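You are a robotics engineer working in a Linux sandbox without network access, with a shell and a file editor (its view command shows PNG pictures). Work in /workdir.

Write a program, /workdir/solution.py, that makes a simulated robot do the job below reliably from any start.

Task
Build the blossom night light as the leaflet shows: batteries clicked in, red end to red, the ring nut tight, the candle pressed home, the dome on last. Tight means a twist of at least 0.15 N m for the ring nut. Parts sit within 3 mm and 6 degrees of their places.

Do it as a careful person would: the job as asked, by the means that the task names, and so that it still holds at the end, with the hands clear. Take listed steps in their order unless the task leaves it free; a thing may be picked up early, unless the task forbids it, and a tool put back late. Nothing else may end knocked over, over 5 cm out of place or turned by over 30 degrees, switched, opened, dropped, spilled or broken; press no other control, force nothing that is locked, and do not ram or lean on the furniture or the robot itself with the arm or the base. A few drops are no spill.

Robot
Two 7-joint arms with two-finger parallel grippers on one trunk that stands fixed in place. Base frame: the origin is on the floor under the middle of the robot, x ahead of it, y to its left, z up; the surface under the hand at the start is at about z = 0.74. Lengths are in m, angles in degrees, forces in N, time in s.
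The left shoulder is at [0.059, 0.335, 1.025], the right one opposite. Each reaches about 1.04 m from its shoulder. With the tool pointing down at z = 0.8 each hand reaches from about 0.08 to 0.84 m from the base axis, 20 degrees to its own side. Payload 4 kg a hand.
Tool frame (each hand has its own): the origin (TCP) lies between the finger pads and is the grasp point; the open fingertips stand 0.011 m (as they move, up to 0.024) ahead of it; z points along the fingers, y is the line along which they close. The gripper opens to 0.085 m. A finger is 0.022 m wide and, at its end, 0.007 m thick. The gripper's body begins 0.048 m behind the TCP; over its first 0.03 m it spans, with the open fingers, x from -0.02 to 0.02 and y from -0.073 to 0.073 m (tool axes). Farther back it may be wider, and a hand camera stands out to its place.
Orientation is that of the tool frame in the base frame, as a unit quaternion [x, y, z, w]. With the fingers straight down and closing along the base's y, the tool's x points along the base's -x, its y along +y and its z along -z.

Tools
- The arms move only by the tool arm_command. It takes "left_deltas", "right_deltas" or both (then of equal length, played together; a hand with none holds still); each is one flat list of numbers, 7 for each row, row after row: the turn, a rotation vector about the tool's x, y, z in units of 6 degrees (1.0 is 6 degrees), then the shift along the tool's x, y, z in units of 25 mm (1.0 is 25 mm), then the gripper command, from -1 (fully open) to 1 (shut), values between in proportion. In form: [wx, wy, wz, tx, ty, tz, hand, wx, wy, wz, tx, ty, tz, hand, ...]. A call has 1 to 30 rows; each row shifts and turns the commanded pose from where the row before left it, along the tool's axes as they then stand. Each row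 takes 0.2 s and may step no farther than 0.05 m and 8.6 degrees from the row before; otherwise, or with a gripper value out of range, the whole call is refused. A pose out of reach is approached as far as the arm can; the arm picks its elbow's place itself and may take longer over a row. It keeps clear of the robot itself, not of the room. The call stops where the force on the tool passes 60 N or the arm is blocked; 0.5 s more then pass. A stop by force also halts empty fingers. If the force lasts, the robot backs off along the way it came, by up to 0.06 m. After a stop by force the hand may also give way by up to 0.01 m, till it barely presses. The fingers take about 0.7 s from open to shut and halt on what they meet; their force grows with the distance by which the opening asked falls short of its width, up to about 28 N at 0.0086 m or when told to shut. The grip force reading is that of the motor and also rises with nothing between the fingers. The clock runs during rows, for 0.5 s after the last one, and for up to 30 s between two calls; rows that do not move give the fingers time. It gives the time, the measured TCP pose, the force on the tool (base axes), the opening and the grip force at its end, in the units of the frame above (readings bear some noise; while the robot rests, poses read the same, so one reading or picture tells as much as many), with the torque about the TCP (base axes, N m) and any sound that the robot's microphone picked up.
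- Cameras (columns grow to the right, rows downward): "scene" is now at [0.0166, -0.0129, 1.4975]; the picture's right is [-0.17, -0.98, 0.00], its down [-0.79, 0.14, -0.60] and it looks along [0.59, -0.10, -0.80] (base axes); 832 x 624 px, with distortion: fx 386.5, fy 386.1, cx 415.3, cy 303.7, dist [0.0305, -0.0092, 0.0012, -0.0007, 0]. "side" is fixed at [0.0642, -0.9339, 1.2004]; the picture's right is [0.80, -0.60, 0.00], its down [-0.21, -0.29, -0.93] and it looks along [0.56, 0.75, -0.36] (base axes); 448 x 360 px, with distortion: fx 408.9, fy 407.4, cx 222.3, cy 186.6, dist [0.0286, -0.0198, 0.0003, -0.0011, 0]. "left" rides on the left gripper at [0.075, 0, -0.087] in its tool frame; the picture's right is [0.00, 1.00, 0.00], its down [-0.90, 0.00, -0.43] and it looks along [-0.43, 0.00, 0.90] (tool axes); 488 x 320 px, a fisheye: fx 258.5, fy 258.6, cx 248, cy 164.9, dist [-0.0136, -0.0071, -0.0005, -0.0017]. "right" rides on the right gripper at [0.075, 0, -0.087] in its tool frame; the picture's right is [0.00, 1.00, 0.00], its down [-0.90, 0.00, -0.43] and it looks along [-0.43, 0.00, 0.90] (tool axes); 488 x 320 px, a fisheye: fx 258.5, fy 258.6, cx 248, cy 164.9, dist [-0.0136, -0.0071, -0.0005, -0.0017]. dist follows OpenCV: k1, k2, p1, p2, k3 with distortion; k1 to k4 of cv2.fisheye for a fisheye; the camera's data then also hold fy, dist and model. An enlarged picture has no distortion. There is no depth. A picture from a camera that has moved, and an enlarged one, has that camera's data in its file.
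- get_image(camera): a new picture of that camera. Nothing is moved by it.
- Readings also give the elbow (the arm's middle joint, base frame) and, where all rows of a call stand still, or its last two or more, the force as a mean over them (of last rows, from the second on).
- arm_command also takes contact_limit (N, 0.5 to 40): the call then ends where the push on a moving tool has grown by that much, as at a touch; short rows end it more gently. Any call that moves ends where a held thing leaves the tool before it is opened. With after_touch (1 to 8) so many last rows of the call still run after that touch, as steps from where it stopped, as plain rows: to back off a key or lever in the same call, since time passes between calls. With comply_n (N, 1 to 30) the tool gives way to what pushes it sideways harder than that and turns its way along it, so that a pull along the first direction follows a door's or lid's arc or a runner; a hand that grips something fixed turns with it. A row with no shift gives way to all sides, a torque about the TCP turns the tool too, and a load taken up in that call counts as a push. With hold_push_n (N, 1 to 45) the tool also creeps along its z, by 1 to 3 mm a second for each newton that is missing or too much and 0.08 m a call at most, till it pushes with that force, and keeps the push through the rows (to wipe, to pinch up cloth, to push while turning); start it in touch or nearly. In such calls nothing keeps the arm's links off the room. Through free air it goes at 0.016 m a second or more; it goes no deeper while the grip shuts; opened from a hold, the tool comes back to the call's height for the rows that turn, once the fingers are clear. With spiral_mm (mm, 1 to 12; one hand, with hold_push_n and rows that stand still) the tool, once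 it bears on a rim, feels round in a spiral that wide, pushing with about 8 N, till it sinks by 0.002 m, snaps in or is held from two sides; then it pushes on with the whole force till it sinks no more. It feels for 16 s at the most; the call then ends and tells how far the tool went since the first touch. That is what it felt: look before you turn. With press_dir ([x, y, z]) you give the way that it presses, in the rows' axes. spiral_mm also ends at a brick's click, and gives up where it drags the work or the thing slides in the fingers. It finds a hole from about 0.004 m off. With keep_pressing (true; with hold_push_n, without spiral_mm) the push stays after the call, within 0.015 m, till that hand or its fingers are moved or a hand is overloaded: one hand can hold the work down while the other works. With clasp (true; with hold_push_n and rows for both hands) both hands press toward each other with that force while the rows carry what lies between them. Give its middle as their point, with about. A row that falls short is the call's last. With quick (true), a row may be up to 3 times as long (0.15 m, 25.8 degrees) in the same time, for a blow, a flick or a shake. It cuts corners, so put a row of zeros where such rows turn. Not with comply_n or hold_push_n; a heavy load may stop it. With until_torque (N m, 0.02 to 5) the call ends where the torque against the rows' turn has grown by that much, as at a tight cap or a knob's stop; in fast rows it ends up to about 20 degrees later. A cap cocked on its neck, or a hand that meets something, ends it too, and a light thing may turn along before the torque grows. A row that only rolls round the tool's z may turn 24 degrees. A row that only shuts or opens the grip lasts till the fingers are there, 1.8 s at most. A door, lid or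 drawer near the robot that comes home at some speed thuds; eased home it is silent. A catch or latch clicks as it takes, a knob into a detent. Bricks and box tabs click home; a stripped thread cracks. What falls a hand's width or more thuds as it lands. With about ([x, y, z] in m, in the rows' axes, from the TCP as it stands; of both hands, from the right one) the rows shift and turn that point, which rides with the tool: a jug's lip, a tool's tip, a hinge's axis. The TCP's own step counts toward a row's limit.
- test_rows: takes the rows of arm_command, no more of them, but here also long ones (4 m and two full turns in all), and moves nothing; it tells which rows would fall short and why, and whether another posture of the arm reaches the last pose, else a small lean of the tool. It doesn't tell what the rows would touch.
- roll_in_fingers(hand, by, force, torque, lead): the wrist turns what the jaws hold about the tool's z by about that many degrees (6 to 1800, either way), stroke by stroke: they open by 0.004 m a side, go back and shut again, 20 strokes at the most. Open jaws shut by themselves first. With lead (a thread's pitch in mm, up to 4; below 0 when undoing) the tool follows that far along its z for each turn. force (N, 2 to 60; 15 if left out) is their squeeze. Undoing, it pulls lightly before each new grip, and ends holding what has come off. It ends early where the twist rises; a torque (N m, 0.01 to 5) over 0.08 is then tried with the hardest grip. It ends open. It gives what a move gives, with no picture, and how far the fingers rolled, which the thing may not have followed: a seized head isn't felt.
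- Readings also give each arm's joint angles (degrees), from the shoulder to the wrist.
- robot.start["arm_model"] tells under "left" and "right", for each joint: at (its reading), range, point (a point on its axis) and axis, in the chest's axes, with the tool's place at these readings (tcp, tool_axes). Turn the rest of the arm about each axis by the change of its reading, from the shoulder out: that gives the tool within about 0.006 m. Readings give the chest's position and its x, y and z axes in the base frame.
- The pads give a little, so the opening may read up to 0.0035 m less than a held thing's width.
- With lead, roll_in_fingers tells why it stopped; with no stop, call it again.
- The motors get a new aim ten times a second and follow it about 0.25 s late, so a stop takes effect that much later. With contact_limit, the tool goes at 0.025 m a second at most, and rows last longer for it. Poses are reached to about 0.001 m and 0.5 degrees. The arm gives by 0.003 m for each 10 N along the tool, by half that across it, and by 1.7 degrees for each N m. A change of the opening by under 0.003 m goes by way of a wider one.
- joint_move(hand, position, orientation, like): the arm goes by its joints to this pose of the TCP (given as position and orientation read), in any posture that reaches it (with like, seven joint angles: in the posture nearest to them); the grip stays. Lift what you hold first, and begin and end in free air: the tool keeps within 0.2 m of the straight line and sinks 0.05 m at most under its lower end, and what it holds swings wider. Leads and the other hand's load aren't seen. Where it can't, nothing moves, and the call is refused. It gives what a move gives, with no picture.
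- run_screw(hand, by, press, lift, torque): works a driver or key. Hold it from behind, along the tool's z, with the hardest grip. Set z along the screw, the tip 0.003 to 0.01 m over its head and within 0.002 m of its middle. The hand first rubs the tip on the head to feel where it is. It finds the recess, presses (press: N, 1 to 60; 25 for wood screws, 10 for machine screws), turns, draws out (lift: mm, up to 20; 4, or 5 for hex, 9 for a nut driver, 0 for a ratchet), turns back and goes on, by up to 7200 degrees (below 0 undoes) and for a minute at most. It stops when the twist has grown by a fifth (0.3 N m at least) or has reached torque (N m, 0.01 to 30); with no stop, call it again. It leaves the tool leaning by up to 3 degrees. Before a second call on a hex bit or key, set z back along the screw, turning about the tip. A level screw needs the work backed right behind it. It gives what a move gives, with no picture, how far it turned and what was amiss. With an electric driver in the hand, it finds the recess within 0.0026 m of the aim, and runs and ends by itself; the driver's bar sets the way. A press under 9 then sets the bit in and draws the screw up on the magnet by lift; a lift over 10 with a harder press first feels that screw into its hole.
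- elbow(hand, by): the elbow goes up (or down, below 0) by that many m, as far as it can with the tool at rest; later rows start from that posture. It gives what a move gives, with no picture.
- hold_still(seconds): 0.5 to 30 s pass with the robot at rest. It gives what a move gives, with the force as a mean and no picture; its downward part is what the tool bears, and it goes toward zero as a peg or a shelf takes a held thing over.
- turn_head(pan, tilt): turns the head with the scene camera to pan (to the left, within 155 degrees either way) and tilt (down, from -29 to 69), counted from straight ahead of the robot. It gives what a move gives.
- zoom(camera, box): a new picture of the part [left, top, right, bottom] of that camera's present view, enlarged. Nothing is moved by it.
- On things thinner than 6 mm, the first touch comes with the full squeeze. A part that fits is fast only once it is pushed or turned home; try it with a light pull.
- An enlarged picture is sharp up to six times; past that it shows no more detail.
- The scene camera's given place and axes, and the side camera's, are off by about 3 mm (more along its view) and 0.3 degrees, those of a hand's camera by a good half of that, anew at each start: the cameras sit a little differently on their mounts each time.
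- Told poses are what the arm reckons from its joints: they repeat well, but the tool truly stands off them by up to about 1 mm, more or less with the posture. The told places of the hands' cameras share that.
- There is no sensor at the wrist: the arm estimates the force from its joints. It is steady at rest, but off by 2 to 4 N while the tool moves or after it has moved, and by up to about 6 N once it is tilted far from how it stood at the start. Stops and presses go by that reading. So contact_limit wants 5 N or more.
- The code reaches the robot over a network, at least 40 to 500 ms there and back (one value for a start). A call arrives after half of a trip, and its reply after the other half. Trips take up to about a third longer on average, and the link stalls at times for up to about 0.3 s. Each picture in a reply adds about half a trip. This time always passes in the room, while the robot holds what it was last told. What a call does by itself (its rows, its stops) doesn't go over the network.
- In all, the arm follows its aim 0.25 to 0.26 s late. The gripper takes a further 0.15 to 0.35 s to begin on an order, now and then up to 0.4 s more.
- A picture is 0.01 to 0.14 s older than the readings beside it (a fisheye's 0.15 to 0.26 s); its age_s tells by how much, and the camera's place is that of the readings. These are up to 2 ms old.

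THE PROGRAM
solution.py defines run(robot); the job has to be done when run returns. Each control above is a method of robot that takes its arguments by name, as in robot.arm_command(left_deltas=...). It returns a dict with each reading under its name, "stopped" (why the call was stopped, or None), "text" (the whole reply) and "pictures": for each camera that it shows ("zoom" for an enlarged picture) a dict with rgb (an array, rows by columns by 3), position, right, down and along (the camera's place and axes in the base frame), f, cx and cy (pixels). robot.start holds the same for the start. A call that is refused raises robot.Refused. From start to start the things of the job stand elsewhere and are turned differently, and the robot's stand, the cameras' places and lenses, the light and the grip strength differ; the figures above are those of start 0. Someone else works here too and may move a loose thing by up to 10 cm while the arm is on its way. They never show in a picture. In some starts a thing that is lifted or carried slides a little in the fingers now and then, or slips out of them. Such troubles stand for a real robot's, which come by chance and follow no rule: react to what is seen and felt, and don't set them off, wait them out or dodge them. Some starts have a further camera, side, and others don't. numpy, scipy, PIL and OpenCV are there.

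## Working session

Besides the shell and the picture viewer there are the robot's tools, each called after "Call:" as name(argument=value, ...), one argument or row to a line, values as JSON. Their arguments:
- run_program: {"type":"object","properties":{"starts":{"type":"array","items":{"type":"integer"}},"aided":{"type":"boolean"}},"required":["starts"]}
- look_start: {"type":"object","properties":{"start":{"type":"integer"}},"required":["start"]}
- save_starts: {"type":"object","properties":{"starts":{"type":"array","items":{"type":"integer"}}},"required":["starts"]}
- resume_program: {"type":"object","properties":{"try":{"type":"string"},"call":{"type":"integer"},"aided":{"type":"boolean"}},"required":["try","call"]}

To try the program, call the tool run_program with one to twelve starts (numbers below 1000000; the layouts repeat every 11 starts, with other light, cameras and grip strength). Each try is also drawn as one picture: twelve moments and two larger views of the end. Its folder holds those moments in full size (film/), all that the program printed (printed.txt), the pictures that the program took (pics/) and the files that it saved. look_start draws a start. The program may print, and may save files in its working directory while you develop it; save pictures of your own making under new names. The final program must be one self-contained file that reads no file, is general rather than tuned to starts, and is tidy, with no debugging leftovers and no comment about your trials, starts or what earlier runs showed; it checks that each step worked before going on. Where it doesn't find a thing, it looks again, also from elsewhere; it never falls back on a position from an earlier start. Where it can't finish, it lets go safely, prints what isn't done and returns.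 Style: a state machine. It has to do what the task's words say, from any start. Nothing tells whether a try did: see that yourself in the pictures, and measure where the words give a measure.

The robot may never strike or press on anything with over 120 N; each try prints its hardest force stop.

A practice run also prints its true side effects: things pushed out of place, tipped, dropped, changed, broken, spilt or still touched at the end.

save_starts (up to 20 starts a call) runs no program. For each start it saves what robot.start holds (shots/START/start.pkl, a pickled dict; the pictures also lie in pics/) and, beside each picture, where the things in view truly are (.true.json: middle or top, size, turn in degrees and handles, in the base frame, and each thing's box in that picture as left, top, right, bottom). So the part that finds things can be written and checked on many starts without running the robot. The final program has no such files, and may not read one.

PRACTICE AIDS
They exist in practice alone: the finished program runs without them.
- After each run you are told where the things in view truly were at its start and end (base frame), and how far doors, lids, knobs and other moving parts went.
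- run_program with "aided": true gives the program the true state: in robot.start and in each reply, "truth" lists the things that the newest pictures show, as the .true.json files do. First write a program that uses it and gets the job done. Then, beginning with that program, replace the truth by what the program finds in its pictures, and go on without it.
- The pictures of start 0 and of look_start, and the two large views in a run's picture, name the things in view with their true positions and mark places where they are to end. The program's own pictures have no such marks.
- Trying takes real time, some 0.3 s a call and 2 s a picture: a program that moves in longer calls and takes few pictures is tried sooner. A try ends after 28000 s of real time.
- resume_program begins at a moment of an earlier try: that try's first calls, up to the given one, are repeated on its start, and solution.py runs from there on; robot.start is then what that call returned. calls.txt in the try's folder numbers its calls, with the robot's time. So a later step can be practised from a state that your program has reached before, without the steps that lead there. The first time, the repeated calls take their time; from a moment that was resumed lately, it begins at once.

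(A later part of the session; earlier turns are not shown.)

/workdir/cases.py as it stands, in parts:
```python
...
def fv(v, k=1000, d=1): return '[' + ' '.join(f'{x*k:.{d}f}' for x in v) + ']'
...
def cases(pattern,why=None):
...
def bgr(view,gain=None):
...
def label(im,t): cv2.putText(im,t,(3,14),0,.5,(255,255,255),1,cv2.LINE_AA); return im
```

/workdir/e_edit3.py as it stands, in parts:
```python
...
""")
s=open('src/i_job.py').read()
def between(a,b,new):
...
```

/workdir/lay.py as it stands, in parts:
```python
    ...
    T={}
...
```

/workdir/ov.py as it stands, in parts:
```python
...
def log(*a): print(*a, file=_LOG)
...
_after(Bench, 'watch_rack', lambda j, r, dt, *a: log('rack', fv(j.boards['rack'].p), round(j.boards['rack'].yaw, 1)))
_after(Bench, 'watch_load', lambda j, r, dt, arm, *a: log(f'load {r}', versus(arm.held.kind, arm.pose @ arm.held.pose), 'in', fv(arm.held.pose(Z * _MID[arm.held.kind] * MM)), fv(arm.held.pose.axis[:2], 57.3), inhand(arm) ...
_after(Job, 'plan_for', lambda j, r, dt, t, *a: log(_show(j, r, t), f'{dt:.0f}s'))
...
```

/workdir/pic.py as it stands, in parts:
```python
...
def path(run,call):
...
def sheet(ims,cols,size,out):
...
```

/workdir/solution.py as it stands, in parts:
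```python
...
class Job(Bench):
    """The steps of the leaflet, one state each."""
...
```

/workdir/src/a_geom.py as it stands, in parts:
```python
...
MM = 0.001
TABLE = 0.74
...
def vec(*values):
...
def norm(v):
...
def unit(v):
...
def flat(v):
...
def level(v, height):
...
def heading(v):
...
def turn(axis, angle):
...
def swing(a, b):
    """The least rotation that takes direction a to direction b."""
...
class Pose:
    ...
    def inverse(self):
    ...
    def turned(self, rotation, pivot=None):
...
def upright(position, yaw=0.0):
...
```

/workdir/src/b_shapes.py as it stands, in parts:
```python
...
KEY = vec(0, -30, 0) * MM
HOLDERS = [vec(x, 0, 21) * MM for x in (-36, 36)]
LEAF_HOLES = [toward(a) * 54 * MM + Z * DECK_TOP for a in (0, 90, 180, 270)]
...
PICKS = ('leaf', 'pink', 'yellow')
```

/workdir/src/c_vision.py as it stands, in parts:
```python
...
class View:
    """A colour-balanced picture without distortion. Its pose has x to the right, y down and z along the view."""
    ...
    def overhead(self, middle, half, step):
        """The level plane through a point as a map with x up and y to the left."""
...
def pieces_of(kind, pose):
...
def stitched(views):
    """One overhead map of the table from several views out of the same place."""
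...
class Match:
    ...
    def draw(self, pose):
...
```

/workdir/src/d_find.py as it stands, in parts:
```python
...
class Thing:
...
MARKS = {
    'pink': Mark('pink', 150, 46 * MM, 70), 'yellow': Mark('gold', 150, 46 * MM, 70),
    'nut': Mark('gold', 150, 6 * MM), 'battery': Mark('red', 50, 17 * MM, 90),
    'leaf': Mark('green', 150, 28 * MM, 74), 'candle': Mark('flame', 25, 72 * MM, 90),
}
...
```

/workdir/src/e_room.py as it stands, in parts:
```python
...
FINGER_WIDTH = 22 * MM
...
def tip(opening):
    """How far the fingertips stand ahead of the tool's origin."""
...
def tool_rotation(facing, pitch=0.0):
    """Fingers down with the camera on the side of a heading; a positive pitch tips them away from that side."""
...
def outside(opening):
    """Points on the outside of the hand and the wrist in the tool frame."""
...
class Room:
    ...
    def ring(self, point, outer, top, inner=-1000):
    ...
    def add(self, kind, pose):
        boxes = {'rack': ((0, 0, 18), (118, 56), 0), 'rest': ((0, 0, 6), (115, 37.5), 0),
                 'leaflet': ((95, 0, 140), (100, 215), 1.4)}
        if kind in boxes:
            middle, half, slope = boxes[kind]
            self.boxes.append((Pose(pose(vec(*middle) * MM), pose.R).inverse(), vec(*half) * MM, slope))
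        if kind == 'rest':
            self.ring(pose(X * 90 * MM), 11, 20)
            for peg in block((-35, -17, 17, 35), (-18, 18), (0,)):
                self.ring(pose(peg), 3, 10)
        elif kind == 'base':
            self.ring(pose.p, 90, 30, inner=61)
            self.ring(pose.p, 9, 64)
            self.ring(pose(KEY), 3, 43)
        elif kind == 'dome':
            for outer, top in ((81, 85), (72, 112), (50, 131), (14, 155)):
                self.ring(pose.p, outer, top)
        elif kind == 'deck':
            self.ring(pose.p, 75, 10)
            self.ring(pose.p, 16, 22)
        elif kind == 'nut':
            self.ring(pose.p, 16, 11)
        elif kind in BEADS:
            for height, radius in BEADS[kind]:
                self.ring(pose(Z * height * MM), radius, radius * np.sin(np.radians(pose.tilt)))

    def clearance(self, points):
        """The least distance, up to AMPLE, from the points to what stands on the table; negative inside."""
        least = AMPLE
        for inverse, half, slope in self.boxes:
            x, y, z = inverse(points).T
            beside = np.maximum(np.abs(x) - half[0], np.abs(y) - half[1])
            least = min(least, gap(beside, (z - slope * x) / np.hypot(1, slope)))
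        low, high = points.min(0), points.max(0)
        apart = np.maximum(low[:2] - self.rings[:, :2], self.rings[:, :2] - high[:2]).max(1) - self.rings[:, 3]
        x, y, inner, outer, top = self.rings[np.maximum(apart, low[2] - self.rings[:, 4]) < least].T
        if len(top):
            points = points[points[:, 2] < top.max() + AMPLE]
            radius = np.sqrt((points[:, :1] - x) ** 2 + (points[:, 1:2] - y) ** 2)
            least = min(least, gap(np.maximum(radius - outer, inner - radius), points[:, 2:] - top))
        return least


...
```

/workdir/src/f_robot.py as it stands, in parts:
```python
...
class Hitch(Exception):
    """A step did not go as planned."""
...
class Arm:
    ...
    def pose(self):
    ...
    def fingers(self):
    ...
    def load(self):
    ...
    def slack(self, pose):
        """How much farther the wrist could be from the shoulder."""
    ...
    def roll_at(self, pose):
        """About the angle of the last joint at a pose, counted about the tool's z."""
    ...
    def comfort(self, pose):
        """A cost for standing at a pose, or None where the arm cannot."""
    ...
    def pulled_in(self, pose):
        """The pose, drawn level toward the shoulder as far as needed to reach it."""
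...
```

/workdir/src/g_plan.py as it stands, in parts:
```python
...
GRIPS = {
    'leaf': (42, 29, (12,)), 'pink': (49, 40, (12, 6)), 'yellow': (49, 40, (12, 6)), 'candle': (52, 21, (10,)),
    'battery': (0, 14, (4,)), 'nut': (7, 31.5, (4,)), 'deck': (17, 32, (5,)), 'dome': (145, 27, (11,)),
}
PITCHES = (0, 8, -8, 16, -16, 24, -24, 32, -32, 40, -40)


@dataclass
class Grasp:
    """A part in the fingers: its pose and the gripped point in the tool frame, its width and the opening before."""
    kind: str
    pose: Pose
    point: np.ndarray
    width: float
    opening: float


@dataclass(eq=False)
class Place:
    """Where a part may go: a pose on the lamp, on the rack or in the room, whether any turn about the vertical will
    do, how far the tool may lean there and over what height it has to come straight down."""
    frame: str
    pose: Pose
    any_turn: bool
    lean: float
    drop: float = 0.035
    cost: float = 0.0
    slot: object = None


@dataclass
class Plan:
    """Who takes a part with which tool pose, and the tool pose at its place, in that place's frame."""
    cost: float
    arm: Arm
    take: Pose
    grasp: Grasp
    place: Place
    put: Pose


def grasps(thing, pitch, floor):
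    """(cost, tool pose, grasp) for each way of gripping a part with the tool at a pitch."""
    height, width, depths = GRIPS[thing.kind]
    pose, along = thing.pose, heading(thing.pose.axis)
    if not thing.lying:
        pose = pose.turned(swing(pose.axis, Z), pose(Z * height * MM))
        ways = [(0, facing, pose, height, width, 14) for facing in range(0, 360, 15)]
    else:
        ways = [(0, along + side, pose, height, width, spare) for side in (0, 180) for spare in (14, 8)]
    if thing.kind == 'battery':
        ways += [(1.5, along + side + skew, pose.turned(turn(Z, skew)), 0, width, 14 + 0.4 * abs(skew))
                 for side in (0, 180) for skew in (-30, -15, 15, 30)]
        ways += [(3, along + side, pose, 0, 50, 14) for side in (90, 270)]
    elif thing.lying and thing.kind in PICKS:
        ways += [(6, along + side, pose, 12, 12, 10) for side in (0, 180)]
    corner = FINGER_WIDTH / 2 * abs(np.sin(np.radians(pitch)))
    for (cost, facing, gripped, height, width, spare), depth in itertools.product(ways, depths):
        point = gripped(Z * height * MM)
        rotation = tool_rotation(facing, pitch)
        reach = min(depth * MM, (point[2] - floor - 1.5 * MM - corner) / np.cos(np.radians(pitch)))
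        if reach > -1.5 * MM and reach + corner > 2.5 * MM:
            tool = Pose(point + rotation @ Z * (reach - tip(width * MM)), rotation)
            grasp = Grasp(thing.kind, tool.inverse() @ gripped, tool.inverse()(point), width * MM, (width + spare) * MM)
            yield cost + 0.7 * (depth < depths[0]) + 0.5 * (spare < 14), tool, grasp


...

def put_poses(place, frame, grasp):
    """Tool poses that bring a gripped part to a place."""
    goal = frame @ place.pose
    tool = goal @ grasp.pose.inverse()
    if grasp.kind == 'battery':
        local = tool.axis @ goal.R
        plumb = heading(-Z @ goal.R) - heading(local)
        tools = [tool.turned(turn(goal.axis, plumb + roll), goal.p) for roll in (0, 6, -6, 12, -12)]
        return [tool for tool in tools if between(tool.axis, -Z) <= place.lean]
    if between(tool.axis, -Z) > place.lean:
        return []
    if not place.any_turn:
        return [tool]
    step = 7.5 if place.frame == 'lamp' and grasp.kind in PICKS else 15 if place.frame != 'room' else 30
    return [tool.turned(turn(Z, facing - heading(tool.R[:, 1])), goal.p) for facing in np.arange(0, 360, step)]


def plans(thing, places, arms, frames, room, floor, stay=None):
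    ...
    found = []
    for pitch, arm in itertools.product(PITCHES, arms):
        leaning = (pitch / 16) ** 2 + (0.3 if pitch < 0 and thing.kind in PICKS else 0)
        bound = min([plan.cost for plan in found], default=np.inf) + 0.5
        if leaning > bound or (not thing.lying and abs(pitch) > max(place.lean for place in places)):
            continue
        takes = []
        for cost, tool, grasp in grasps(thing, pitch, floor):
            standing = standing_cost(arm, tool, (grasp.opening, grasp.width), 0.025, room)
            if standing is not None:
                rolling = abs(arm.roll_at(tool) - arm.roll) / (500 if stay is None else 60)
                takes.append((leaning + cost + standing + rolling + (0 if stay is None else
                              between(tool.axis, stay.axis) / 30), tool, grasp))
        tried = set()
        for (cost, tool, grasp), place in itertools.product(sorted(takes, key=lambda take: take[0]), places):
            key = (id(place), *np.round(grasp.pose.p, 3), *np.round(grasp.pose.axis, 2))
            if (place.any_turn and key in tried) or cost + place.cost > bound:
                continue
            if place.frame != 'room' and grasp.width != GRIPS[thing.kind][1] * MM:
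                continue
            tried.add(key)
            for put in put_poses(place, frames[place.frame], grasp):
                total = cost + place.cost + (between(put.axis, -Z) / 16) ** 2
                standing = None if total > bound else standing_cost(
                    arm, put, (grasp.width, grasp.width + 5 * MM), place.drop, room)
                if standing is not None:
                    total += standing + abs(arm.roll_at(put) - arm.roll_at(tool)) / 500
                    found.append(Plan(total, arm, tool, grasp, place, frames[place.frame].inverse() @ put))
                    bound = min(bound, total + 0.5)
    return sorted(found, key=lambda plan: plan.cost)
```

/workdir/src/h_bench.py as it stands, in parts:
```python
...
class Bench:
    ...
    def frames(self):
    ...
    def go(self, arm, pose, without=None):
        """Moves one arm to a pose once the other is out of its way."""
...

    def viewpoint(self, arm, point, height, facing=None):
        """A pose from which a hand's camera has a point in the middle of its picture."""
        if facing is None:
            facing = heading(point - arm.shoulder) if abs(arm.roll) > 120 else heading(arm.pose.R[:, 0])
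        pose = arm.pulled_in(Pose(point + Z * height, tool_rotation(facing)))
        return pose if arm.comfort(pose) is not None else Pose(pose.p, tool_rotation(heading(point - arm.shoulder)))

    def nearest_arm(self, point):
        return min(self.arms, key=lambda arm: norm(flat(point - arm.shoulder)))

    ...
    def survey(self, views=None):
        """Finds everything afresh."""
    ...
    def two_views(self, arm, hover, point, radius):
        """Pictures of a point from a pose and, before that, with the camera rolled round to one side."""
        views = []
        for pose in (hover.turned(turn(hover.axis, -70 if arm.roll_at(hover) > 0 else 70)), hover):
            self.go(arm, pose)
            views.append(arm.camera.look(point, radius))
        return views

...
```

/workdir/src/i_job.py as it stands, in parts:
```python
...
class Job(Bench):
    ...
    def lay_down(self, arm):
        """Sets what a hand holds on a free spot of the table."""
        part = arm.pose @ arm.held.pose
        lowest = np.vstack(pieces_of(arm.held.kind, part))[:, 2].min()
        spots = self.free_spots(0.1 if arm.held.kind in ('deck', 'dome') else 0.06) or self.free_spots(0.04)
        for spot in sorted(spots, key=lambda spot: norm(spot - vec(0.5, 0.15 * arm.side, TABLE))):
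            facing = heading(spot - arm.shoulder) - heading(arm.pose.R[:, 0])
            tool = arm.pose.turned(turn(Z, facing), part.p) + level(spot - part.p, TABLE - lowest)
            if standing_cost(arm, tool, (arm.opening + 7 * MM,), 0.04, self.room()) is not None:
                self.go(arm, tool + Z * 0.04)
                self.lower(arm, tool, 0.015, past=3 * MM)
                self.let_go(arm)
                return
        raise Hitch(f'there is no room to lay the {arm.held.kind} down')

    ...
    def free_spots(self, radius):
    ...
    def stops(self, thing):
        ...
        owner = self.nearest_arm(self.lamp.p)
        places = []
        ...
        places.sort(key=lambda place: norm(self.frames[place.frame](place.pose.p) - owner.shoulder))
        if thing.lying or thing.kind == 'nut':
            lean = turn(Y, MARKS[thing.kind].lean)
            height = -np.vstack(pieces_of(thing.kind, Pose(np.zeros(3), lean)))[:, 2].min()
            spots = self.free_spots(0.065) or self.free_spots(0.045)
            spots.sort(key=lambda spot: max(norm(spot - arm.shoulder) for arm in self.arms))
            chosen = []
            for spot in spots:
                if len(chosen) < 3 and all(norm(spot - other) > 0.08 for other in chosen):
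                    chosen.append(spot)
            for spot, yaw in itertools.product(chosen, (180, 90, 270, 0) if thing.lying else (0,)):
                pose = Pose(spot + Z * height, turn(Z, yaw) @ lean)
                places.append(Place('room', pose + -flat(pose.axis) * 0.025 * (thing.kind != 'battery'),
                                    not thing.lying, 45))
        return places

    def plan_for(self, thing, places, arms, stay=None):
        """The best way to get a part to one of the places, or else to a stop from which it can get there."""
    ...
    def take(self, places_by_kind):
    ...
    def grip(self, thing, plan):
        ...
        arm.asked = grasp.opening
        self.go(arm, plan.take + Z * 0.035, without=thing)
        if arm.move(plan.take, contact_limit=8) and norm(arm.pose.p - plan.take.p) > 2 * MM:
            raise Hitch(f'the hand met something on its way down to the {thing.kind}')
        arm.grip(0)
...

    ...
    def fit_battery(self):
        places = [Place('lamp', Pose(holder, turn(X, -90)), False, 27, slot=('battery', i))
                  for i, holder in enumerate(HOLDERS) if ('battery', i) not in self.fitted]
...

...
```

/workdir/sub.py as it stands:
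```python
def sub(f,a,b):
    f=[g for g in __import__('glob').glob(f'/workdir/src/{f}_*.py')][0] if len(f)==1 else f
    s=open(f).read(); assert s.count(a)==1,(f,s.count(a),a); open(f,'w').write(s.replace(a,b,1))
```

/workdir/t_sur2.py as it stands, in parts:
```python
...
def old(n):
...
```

View /workdir/v/a.png

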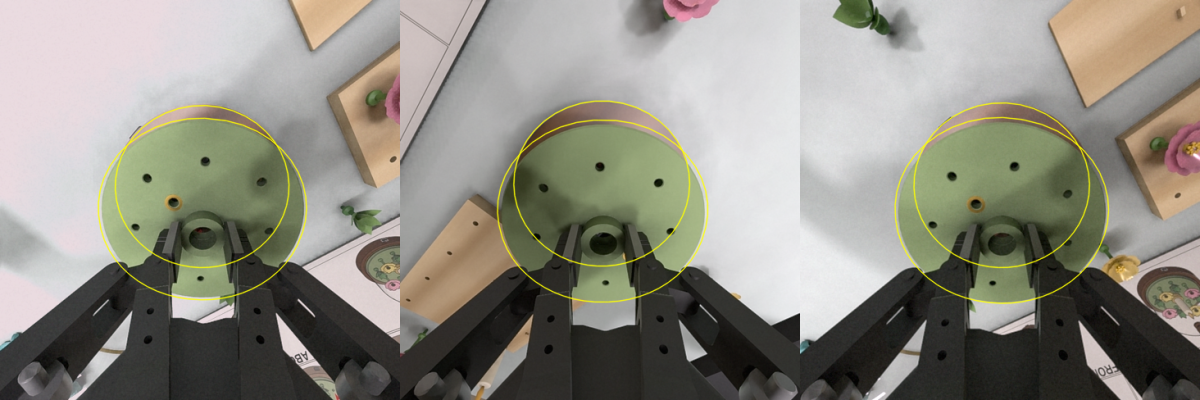

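```bash
cd /workdir && python3 - <<'EOF'
from sub import sub
sub('e',"""            self.ring(pose(KEY), 3, 43)
""","""            self.ring(pose(KEY), 3, 43)
            self.ring(pose(SWITCH), 12, 22)
""")
sub('b',"""HOLDERS =""","""SWITCH = vec(0, -88, 0) * MM
HOLDERS =""")
sub('ov.py',"log(f'load {r}'","log(f'load {r is not None}'")
EOF
cat > t_plan.py <<'EOF'
from cases import *
from t_sur2 import old
class Fake:
    class Refused(Exception): pass
    def __init__(s,n): s.start=pickle.load(open(f'shots/{n}/start.pkl','rb'))
def views(n):
    if n in (1,6): return [c.view for c in cases(f'015_start{n}') if 'overview' in c.why or '_ovw' in c.why][6:12]
    return old(n)[0]
def show(J,p,thing):
    if p is None: return 'NONE '+thing.kind+str(thing.pose.p)
    put=J.frames[p.place.frame]@p.put
    return '%s%s(%.2f,%.2f) %s c%.1f t%d->%s t%d'%(thing.kind[:4],'~' if thing.lying and thing.kind!='battery' else '',*thing.pose.p[:2],p.arm.name[0],p.cost,between(p.take.axis,-Z)+.5,p.place.frame[:2],between(put.axis,-Z)+.5)
def job(n):
    J=Job(Fake(n)); fn=f'/tmp/sur{n}.pkl'
    if not os.path.exists(fn):
        J.survey(views(n)); P=lambda p:(p.p,p.R)
        pickle.dump((P(J.lamp),{k:P(p) for k,p in J.boards.items()},[(t.kind,P(t.pose)) for t in J.loose],P(J.bare[0].pose),J.bare[0].focal,J.bare[0].centre,J.bare[1]),open(fn,'wb'))
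    l,b,lo,vp,f,c,d=pickle.load(open(fn,'rb'))
    J.lamp=Pose(*l); J.boards={k:Pose(*p) for k,p in b.items()}; J.loose=[Thing(k,Pose(*p)) for k,p in lo]; J.bare=View(np.zeros(d.shape+(3,),np.float32),Pose(*vp),f,c),d
    return J
def simulate(J,limit=1.5):
    out=[]
    def do(pbk):
        owner=J.nearest_arm(J.lamp.p)
        for k in range(5):
            ts=sorted((t for t in J.loose if t.kind in pbk),key=lambda t: norm(t.middle-owner.shoulder)+t.lying*(t.kind in PICKS))
            if not ts: return
            t0=time.time()
            for thing in ts:
                p=J.plan_for(thing,pbk[thing.kind],J.arms)
                if p: break
                out.append(show(J,p,thing))
            if p and (p.cost>limit or p.place.frame!='lamp' or k): out.append(show(J,p,thing)+(' %.0fs'%(time.time()-t0) if time.time()-t0>3 else ''))
            J.loose.remove(thing)
            if p is None: return None,thing
            if p.place.frame=='lamp': J.fitted[p.place.slot or thing.kind]=Thing(thing.kind,p.place.pose); return p,thing
            J.loose.append(Thing(thing.kind,J.frames[p.place.frame]@p.place.pose))
        out.append('LOOP')
    class Stop(Exception): pass
    def bring(pbk): do(pbk); raise Stop
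    J.bring=bring
    for f in [J.fit_battery]*2+[J.fit_deck,J.fit_nut,J.fit_candle]+[J.fit_leaf]*4+[J.fit_blossom]*4+[J.fit_dome]:
        try: f()
        except Stop: pass
    return out
if __name__=='__main__':
  for n in [int(a) for a in sys.argv[1:]]:
    J=job(n); print(n,'lamp',fv(J.lamp.p[:2],1,2),' | '.join(simulate(J,2.5)))
EOF
export OMP_NUM_THREADS=1; python3 t_plan.py 0 1 2 3 4 5 > /tmp/o1 2>&1 & python3 t_plan.py 6 7 8 9 10 > /tmp/o2 2>&1; wait; cat /tmp/o1 /tmp/o2
```

```text
0 lamp [0.64 -0.21] batt(0.45,-0.07) l c4.4 t8->la t14 | batt(0.39,0.07) r c3.3 t0->la t12 | nut(0.73,0.10) l c0.4 t0->ro t0 | nut(0.33,0.01) r c0.3 t0->la t0 | leaf(0.77,0.04) r c3.5 t16->la t16 | pink(0.47,-0.16) r c3.6 t8->la t8 | yell(0.48,0.25) r c3.4 t8->la t8 | pink(0.63,0.25) l c0.1 t0->ra t0 | pink(0.59,-0.05) r c3.6 t8->la t8 | yell~(0.72,-0.02) r c8.3 t8->ro t8 5s | yell~(0.35,0.01) r c10.1 t32->ra t38 | yell(0.59,-0.05) r c3.5 t8->la t8
1 lamp [0.58 -0.04] batt(0.40,0.07) l c3.0 t0->la t12 | batt(0.38,0.28) r c3.0 t0->la t12 | pink(0.61,0.10) l c3.5 t8->la t8 | yell(0.44,0.37) l c3.7 t8->la t8 | yell(0.63,0.40) l c3.8 t8->la t8 | pink(0.82,0.23) l c6.4 t16->la t16
2 lamp [0.58 -0.19] batt(0.43,-0.21) r c3.0 t0->la t12 | batt(0.42,0.12) l c3.1 t0->la t12 | leaf(0.81,0.16) l c2.9 t16->la t16 | pink(0.32,-0.11) l c3.5 t8->la t8 | yell(0.47,0.25) r c3.4 t8->la t8 | pink(0.59,0.24) r c4.2 t16->la t16 | yell~(0.59,0.03) r c2.0 t0->ro t0 5s | yell~(0.35,0.01) l c10.1 t32->ra t38 | yell(0.62,-0.04) r c3.5 t8->la t8
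3 lamp [0.65 -0.21] batt(0.79,-0.01) l c8.2 t24->la t25 | batt(0.63,0.23) l c2.2 t0->ro t0 | batt(0.33,0.01) r c2.9 t0->la t12 | nut(0.56,0.20) l c0.2 t0->ro t0 | nut(0.33,0.01) r c0.3 t0->la t0 | leaf(0.83,0.05) l c5.3 t24->ra t24 | leaf(0.66,-0.07) r c0.4 t0->la t0 | leaf(0.75,0.23) l c0.7 t8->ra t8 | leaf(0.66,-0.07) r c0.4 t0->la t0 | yell(0.44,-0.22) r c3.4 t8->la t8 | yell(0.40,0.12) r c3.6 t16->la t16 | pink(0.72,-0.35) r c3.6 t8->la t8 | pink(0.68,0.21) l c0.7 t8->ra t8 | pink(0.66,-0.07) r c3.6 t8->la t8
4 lamp [0.57 -0.20] batt(0.40,0.03) r c2.9 t0->la t12 | NONE battery[0.8418 0.0418 0.747 ] | yell(0.41,0.17) r c3.5 t8->la t8 | pink(0.71,-0.16) r c3.6 t8->la t8 | yell(0.59,0.23) r c4.1 t16->la t16 | pink(0.75,0.12) l c0.7 t8->ra t8 | pink(0.61,-0.05) r c3.7 t8->la t8
5 lamp [0.58 -0.10] batt(0.41,0.26) l c2.9 t0->la t12 | batt(0.84,0.30) l c5.0 t16->la t17 | pink(0.73,-0.12) r c3.6 t8->la t8 | pink(0.55,0.33) l c0.1 t0->ra t0 | pink(0.61,0.04) r c3.7 t8->la t8 | yell(0.78,0.22) l c4.0 t8->la t8 | NONE yellow[0.6611 0.2575 0.7427]
6 lamp [0.62 -0.09] batt(0.54,0.04) r c4.4 t0->la t12 | batt(0.59,0.33) l c3.8 t0->la t12 | yell(0.42,0.12) r c3.4 t8->la t8 | yell(0.75,-0.02) r c3.9 t16->la t16 | pink(0.84,0.17) l c4.5 t16->la t16 | pink(0.77,0.30) l c0.3 t0->ra t0 | pink(0.67,0.05) r c3.7 t8->la t8
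7 lamp [0.58 -0.19] batt(0.80,0.09) l c5.3 t16->la t17 | NONE battery[0.8546 0.0654 0.747 ] | leaf(0.60,0.26) l c2.8 t16->la t16 | pink(0.42,0.02) l c3.4 t8->la t8 | yell(0.73,-0.21) r c3.4 t8->la t8 | pink(0.71,-0.06) r c3.6 t8->la t8 | yell(0.68,0.19) l c4.0 t16->la t16
8 lamp [0.63 -0.11] batt(0.49,0.08) r c3.1 t0->la t12 | batt(0.48,0.29) l c3.0 t0->la t12 | nut(0.82,0.16) l c2.4 t16->ro t16 | nut(0.33,0.01) r c0.3 t0->la t0 | yell(0.43,0.18) r c3.4 t8->la t8 | pink(0.67,0.04) l c3.5 t8->la t8 | yell(0.76,-0.05) r c3.9 t16->la t16 | pink(0.76,0.23) l c0.3 t0->ra t0 | pink(0.67,0.04) r c3.7 t8->la t8
9 lamp [0.70 -0.14] batt(0.58,0.09) r c6.5 t8->la t14 | batt(0.61,0.25) l c1.4 t8->ro t8 | batt(0.33,0.01) r c5.2 t16->la t17 | leaf(0.70,0.29) l c2.7 t16->la t16 | leaf(0.83,0.13) l c3.0 t16->ra t16 | leaf(0.67,-0.00) r c0.3 t0->la t0 | leaf(0.79,0.19) l c1.3 t8->ra t8 | leaf(0.67,-0.00) r c0.9 t8->la t8 | yell(0.46,-0.06) r c3.6 t8->la t8 | pink(0.44,0.09) r c3.5 t8->la t8 | yell(0.60,0.33) l c0.1 t0->ra t0 | yell(0.67,-0.00) r c3.9 t8->la t8 | pink(0.93,0.20) l c8.8 t32->ra t32 | pink(0.67,-0.00) r c4.6 t16->la t16
10 lamp [0.60 -0.13] batt(0.77,0.33) l c3.6 t8->la t14 | batt(0.89,0.23) l c7.4 t32->ro t0 | batt(0.33,0.01) r c2.9 t0->la t12 | NONE leaf[0.7051 0.2469 0.7422] | yell(0.61,0.15) r c3.6 t16->la t16 | pink(0.53,0.30) l c3.4 t8->la t8
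```

```bash
cd /workdir && cat > t_x.py <<'EOF'
from t_plan import *
ims=[]
for n,pt in ((4,(.84,.04)),(7,(.85,.065)),(5,(.66,.26)),(10,(.70,.25)),(0,(.72,-.02)),(2,(.59,.03))):
    J=job(n); o=stitched(views(n)); v=o.overhead(vec(*pt,TABLE),(.13,.13),.0006); im=bgr(v)
    t=min(J.loose,key=lambda t:norm(flat(t.pose.p-vec(*pt,0)))); draw(im,v,pieces_of(t.kind,t.pose)); draw(im,v,pieces_of('leaflet',J.boards['leaflet']),(0,0,255))
    print(n,t.kind,fv(t.pose.p),heading(t.pose.axis),'leaflet',fv(J.boards['leaflet'].p),J.boards['leaflet'].yaw,[fv(a.shoulder) for a in J.arms])
    ims.append(label(im,str(n)))
sheet(ims,3,430,'v/a.png')
EOF
OMP_NUM_THREADS=1 python3 t_x.py
```

```text
4 battery [841.8 41.8 747.0] -162.952072350974 leaflet [764.2 -199.4 740.0] -0.8169372277839291 ['[59.1 335.2 1024.9]', '[58.6 -335.3 1024.9]']
7 battery [854.6 65.4 747.0] 66.24907108702811 leaflet [778.8 -200.2 740.0] -0.20300182474199502 ['[59.3 335.4 1024.8]', '[56.7 -334.1 1024.8]']
5 yellow [661.1 257.5 742.7] 154.67135659422442 leaflet [772.9 -98.9 740.0] -0.40538464259399304 ['[64.1 333.6 1024.7]', '[59.9 -335.3 1024.7]']
10 leaf [705.1 246.9 742.2] 38.431492557149745 leaflet [781.1 -102.6 740.0] -0.530078927526953 ['[57.9 334.9 1024.6]', '[59.2 -335.3 1024.6]']
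0 yellow [718.5 -16.0 742.7] 96.44002791583648 leaflet [767.3 -254.3 740.0] 1.2609524588105956 ['[59.1 335.4 1024.9]', '[58.7 -335.1 1024.9]']
2 yellow [589.2 34.6 742.7] 157.38036471733983 leaflet [759.9 -170.3 740.0] -1.0484248213157261 ['[59.9 335.5 1024.6]', '[56.5 -333.9 1024.6]']
```

View /workdir/v/a.png

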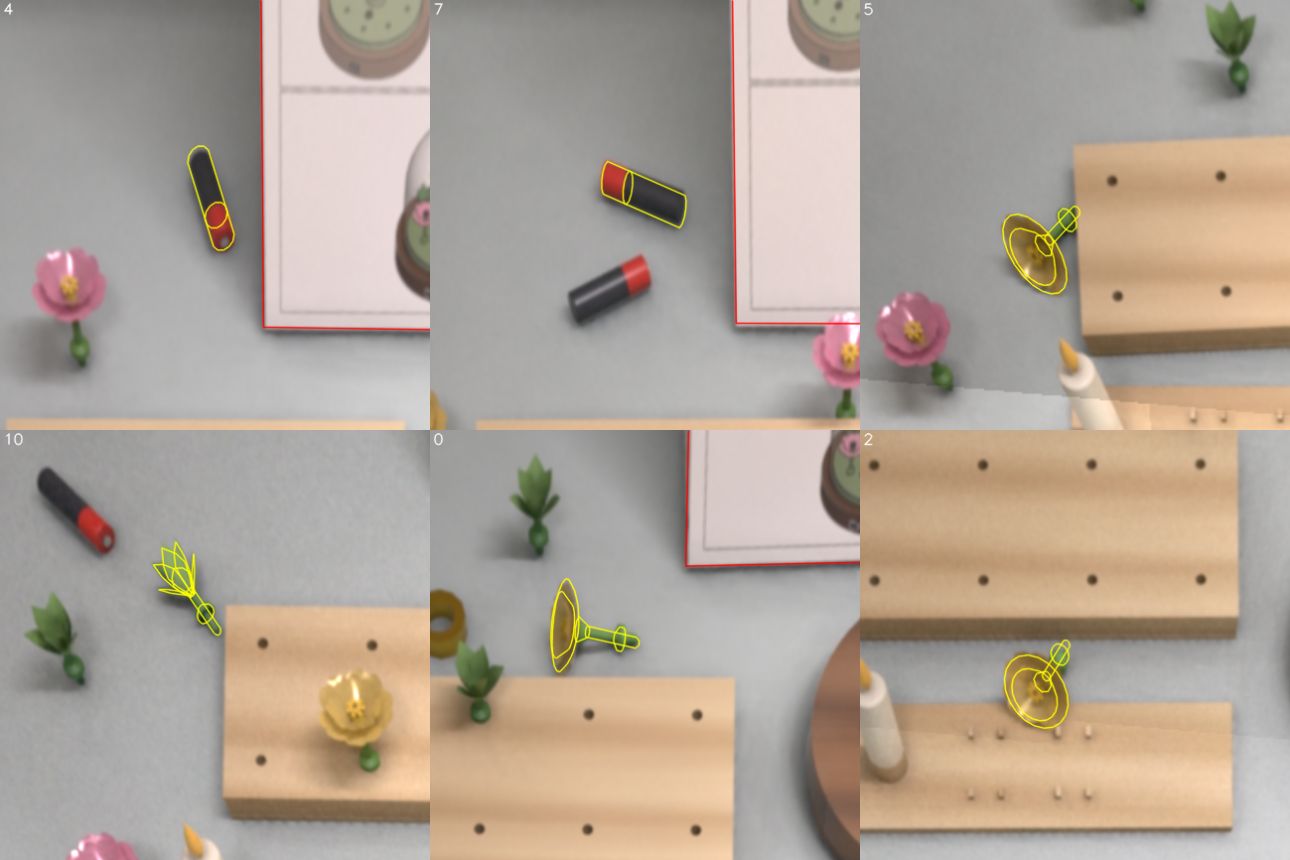

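```bash
cd /workdir && cat > e_edit4.py <<'EOF'
from sub import sub
s=open('src/g_plan.py').read()
def between(a,b,new):
    global s
    i=s.index(a); j=s.index(b,i); s=s[:i]+new+s[j:]
s=s.replace("PITCHES = (0, 8, -8, 16, -16, 24, -24, 32, -32, 40, -40)","PITCHES = sorted(range(-56, 57, 8), key=abs)")
between("def grasps(","def put_poses(",'''@dataclass
class Way:
    """A way to set the jaws on a part: its cost, the camera's heading, the gripped height and width, the room to spare
    (mm), the tool's roll about the part's axis, and how far the closing jaws turn the part."""
    cost: float
    facing: float
    height: float
    width: float
    spare: float = 14
    roll: float = 0
    skew: float = 0


def ways_to_grip(thing):
    height, width, _ = GRIPS[thing.kind]
    if not thing.lying:
        return [Way(0, facing, height, width) for facing in range(0, 360, 15)]
    ways = []
    for facing in (heading(thing.pose.axis), heading(-thing.pose.axis)):
        ways += [Way(0, facing, height, width)]
        ways += [Way(0.5 + (roll / 9) ** 2, facing, height, width, 8, roll) for roll in (0, 9, -9, 18, -18)]
        if thing.kind == 'battery':
            ways += [Way(1 + (skew / 25) ** 2, facing + skew, height, width, 12 + (skew / 8.5) ** 2, skew=skew)
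                     for skew in (15, -15, 30, -30, 45, -45)]
            ways += [Way(3, facing + 90, 0, 50, 12)]
        elif thing.kind in PICKS:
            ways += [Way(6, facing, 12, 12, 10)]
    return ways


def grasps(thing, pitch, floor):
    """(cost, tool pose, grasp) for each way of gripping a part with the tool at a pitch. Over a low part, a leaning
    finger grips near its lower corner so as to stay off the floor."""
    depths = GRIPS[thing.kind][2]
    for way, depth in itertools.product(ways_to_grip(thing), depths):
        point = thing.pose(Z * way.height * MM)
        gripped = thing.pose.turned(turn(Z, way.skew) if thing.lying else swing(thing.pose.axis, Z), point)
        rotation = turn(thing.pose.axis, way.roll) @ tool_rotation(way.facing, pitch)
        opening = (way.width + way.spare) * MM
        slope_x, slope_y, slope_z = np.abs(rotation[2])
        headroom = point[2] - floor - 1.5 * MM - (opening / 2 + 7.5 * MM) * slope_y
        inset = np.clip((headroom - 3 * MM * slope_z) / max(slope_x, 1e-6), 4 * MM, FINGER_WIDTH / 2)
        reach = min(depth * MM, (headroom - inset * slope_x) / slope_z)
        if reach > 1.5 * MM:
            local = vec((inset - FINGER_WIDTH / 2) * np.sign(rotation[2, 0]), 0, tip(way.width * MM) - reach)
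            tool = Pose(point - rotation @ local, rotation)
            grasp = Grasp(thing.kind, tool.inverse() @ gripped, local, way.width * MM, opening)
            yield way.cost + 0.7 * (depth < depths[0]), tool, grasp


def jaws_up(tool):
    """The steepest way up that keeps a part midway between the fingers."""
    return unit(Z - tool.R[:, 1] * tool.R[2, 1])


def standing_cost(arm, tool, openings, rise, room):
    """What it costs an arm to come down to a tool pose and work its fingers there, or None where it cannot."""
    if arm.slack(tool + rise) < 6 * MM:
        return None
    costs = [arm.comfort(tool), arm.comfort(tool + rise)]
    if None in costs:
        return None
    clear = min(room.hand_clearance(tool, opening) for opening in openings)
    if norm(flat(rise)) > MM:
        clear = min(clear, room.hand_clearance(tool + rise, max(openings)))
    return None if clear < MM else max(costs) + 3 * max(0, 1 - clear / 0.008) ** 2 + 0.3 * max(0, 1 - clear / 0.03)


''')
s=s.replace("""            standing = standing_cost(arm, tool, (grasp.opening, grasp.width), 0.025, room)
""","""            standing = None if leaning + cost > bound else standing_cost(
                arm, tool, (grasp.opening, grasp.width), jaws_up(tool) * 0.025, room)
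""").replace("(grasp.width, grasp.width + 5 * MM), place.drop, room)","(grasp.width, grasp.width + 5 * MM), Z * place.drop, room)")
open('src/g_plan.py','w').write(s)
sub('e',"""    def clearance(self, points):""","""    def hand_clearance(self, tool, opening):
        \"\"\"The hand's distance from the things and, but for its fingertips, from the table.\"\"\"
        points = outside(round(opening, 3))
        placed = tool(points)
        return min(self.clearance(placed), placed[points[:, 2] < -0.02, 2].min() - TABLE - 5 * MM)

    def clearance(self, points):""")
sub('i',"(arm.opening + 7 * MM,), 0.04, self.room())","(arm.opening + 7 * MM,), Z * 0.04, self.room())")
sub('i',"""        self.go(arm, plan.take + Z * 0.035, without=thing)
""","""        self.go(arm, plan.take + jaws_up(plan.take) * 0.035, without=thing)
""")
s=open('src/i_job.py').read()
between("        if thing.lying or thing.kind == 'nut':","        return places\n",'''        if thing.lying or thing.kind == 'nut':
            resting = turn(Z, heading(thing.pose.axis)) @ turn(Y, MARKS[thing.kind].lean) @ Z
            rotation = turn(Z, -heading(resting)) @ swing(thing.pose.axis, resting) @ thing.pose.R
            corners = np.vstack(pieces_of(thing.kind, Pose(np.zeros(3), rotation)))
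            centred = Pose(-level((corners.min(0) + corners.max(0)) / 2, corners[:, 2].min()), rotation)
            chosen = []
            for spot in sorted(self.free_spots(0.065) or self.free_spots(0.045), key=lambda p: norm(p - X * 0.45)):
                if len(chosen) < 3 and all(norm(spot - other) > 0.08 for other in chosen):
                    chosen.append(spot)
            places += [Place('room', upright(spot, yaw) @ centred, not thing.lying, 60)
                       for spot in chosen for yaw in ((180, 0, 90, 270) if thing.lying else (0,))]
''')
s=s.replace("False, 27, slot=('battery', i))","False, 21, slot=('battery', i))")
open('src/i_job.py','w').write(s)
sub('h',"""        for pose in (hover.turned(turn(hover.axis, -70 if arm.roll_at(hover) > 0 else 70)), hover):
            self.go(arm, pose)
""","""        for pose in (hover.turned(turn(hover.axis, -70 if arm.roll_at(hover) > 0 else 70)), hover):
            self.go(arm, self.free_pose(arm, pose))
""")
sub('h',"""    def viewpoint(self""","""    def free_pose(self, arm, pose):
        \"\"\"The lowest pose over a given one that the open hand reaches with room round it.\"\"\"
        room = self.room()
        for rise in np.arange(0, 0.3, 0.01):
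            raised = arm.pulled_in(pose + Z * rise)
            if room.hand_clearance(raised, 0.085) > 12 * MM:
                return raised
        raise Hitch('no room for the hand')

    def viewpoint(self""")
sub('h',"""        pose = arm.pulled_in(Pose(point + Z * height, tool_rotation(facing)))
        return pose if arm.comfort(pose) is not None else Pose(pose.p, tool_rotation(heading(point - arm.shoulder)))
""","""        pose = arm.pulled_in(Pose(point + Z * height, tool_rotation(facing)))
        if arm.comfort(pose) is None:
            pose = Pose(pose.p, tool_rotation(heading(point - arm.shoulder)))
        return self.free_pose(arm, pose)
""")
EOF
python3 e_edit4.py; export OMP_NUM_THREADS=1; sed -i 's/simulate(J,2.5)/simulate(J,4.3)/' t_plan.py; python3 t_plan.py 0 1 2 3 4 5 > /tmp/o1 2>&1 & python3 t_plan.py 6 7 8 9 10 > /tmp/o2 2>&1; wait; cat /tmp/o1 /tmp/o2
```

```text
0 lamp [0.64 -0.21] batt(0.45,-0.07) l c4.4 t8->la t14 | nut(0.73,0.10) l c0.3 t0->ro t0 | nut(0.39,-0.02) r c0.3 t0->la t0 | pink(0.63,0.25) l c0.1 t0->ra t0 | pink(0.59,-0.05) r c3.6 t8->la t8 | yell~(0.72,-0.02) l c7.7 t8->ro t8 11s | yell~(0.33,-0.11) r c17.3 t56->la t14
1 lamp [0.58 -0.04] pink(0.82,0.23) l c6.4 t16->la t16
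2 lamp [0.58 -0.19] yell~(0.59,0.03) r c17.8 t56->la t14
3 lamp [0.65 -0.21] batt(0.79,-0.01) l c6.3 t18->la t17 | batt(0.63,0.23) r c7.6 t18->la t17 | nut(0.56,0.20) l c0.2 t0->ro t0 | nut(0.45,0.01) r c0.3 t0->la t0 | leaf(0.83,0.05) l c5.3 t24->ra t24 | leaf(0.66,-0.07) r c0.4 t0->la t0 | leaf(0.75,0.23) l c0.7 t8->ra t8 | leaf(0.66,-0.07) r c0.4 t0->la t0 | pink(0.68,0.21) l c0.7 t8->ra t8 | pink(0.66,-0.07) r c3.6 t8->la t8
4 lamp [0.57 -0.20] batt(0.84,0.04) l c13.5 t48->ro t0 | batt(0.36,-0.05) r c3.0 t0->la t12 | pink(0.75,0.12) l c0.7 t8->ra t8 | pink(0.61,-0.05) r c3.7 t8->la t8
5 lamp [0.58 -0.10] batt(0.84,0.30) l c5.0 t16->la t20 | pink(0.55,0.33) l c0.1 t0->ra t0 | pink(0.61,0.04) r c3.7 t8->la t8 | yell~(0.66,0.26) l c8.6 t17->ro t17 10s | yell~(0.30,0.01) r c16.0 t56->la t14
6 lamp [0.62 -0.09] batt(0.54,0.04) r c4.4 t0->la t12 | pink(0.84,0.17) l c4.5 t16->la t16 | pink(0.77,0.30) l c0.3 t0->ra t0 | pink(0.67,0.05) r c3.7 t8->la t8
7 lamp [0.58 -0.19] batt(0.80,0.09) l c5.0 t12->la t14 | batt(0.85,0.07) l c18.4 t40->ro t40 | batt(0.39,-0.08) r c2.9 t0->la t12
8 lamp [0.63 -0.11] nut(0.82,0.16) l c2.3 t16->ro t16 | nut(0.45,-0.02) r c0.4 t0->la t0 | pink(0.76,0.23) l c0.3 t0->ra t0 | pink(0.67,0.04) r c3.7 t8->la t8
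9 lamp [0.70 -0.14] batt(0.58,0.09) r c6.5 t8->la t14 | batt(0.61,0.25) l c1.5 t0->ro t0 | batt(0.39,0.01) r c6.4 t18->la t17 | leaf(0.83,0.13) l c3.0 t16->ra t16 | leaf(0.67,-0.00) r c0.3 t0->la t0 | leaf(0.79,0.19) l c1.3 t8->ra t8 | leaf(0.67,-0.00) r c0.9 t8->la t8 | yell(0.60,0.33) l c0.1 t0->ra t0 | yell(0.67,-0.00) r c3.9 t8->la t8 | pink(0.93,0.20) l c8.8 t32->ra t32 | pink(0.67,-0.00) r c4.6 t16->la t16
10 lamp [0.60 -0.13] batt(0.89,0.23) l c7.6 t32->ro t0 | batt(0.42,-0.02) r c2.9 t0->la t12 | leaf~(0.71,0.25) l c0.6 t0->ro t0 6s | leaf~(0.44,-0.02) l c11.3 t32->ra t42 | leaf(0.61,0.02) r c0.3 t0->la t0 | pink(0.53,0.30) r c4.3 t16->la t16
```

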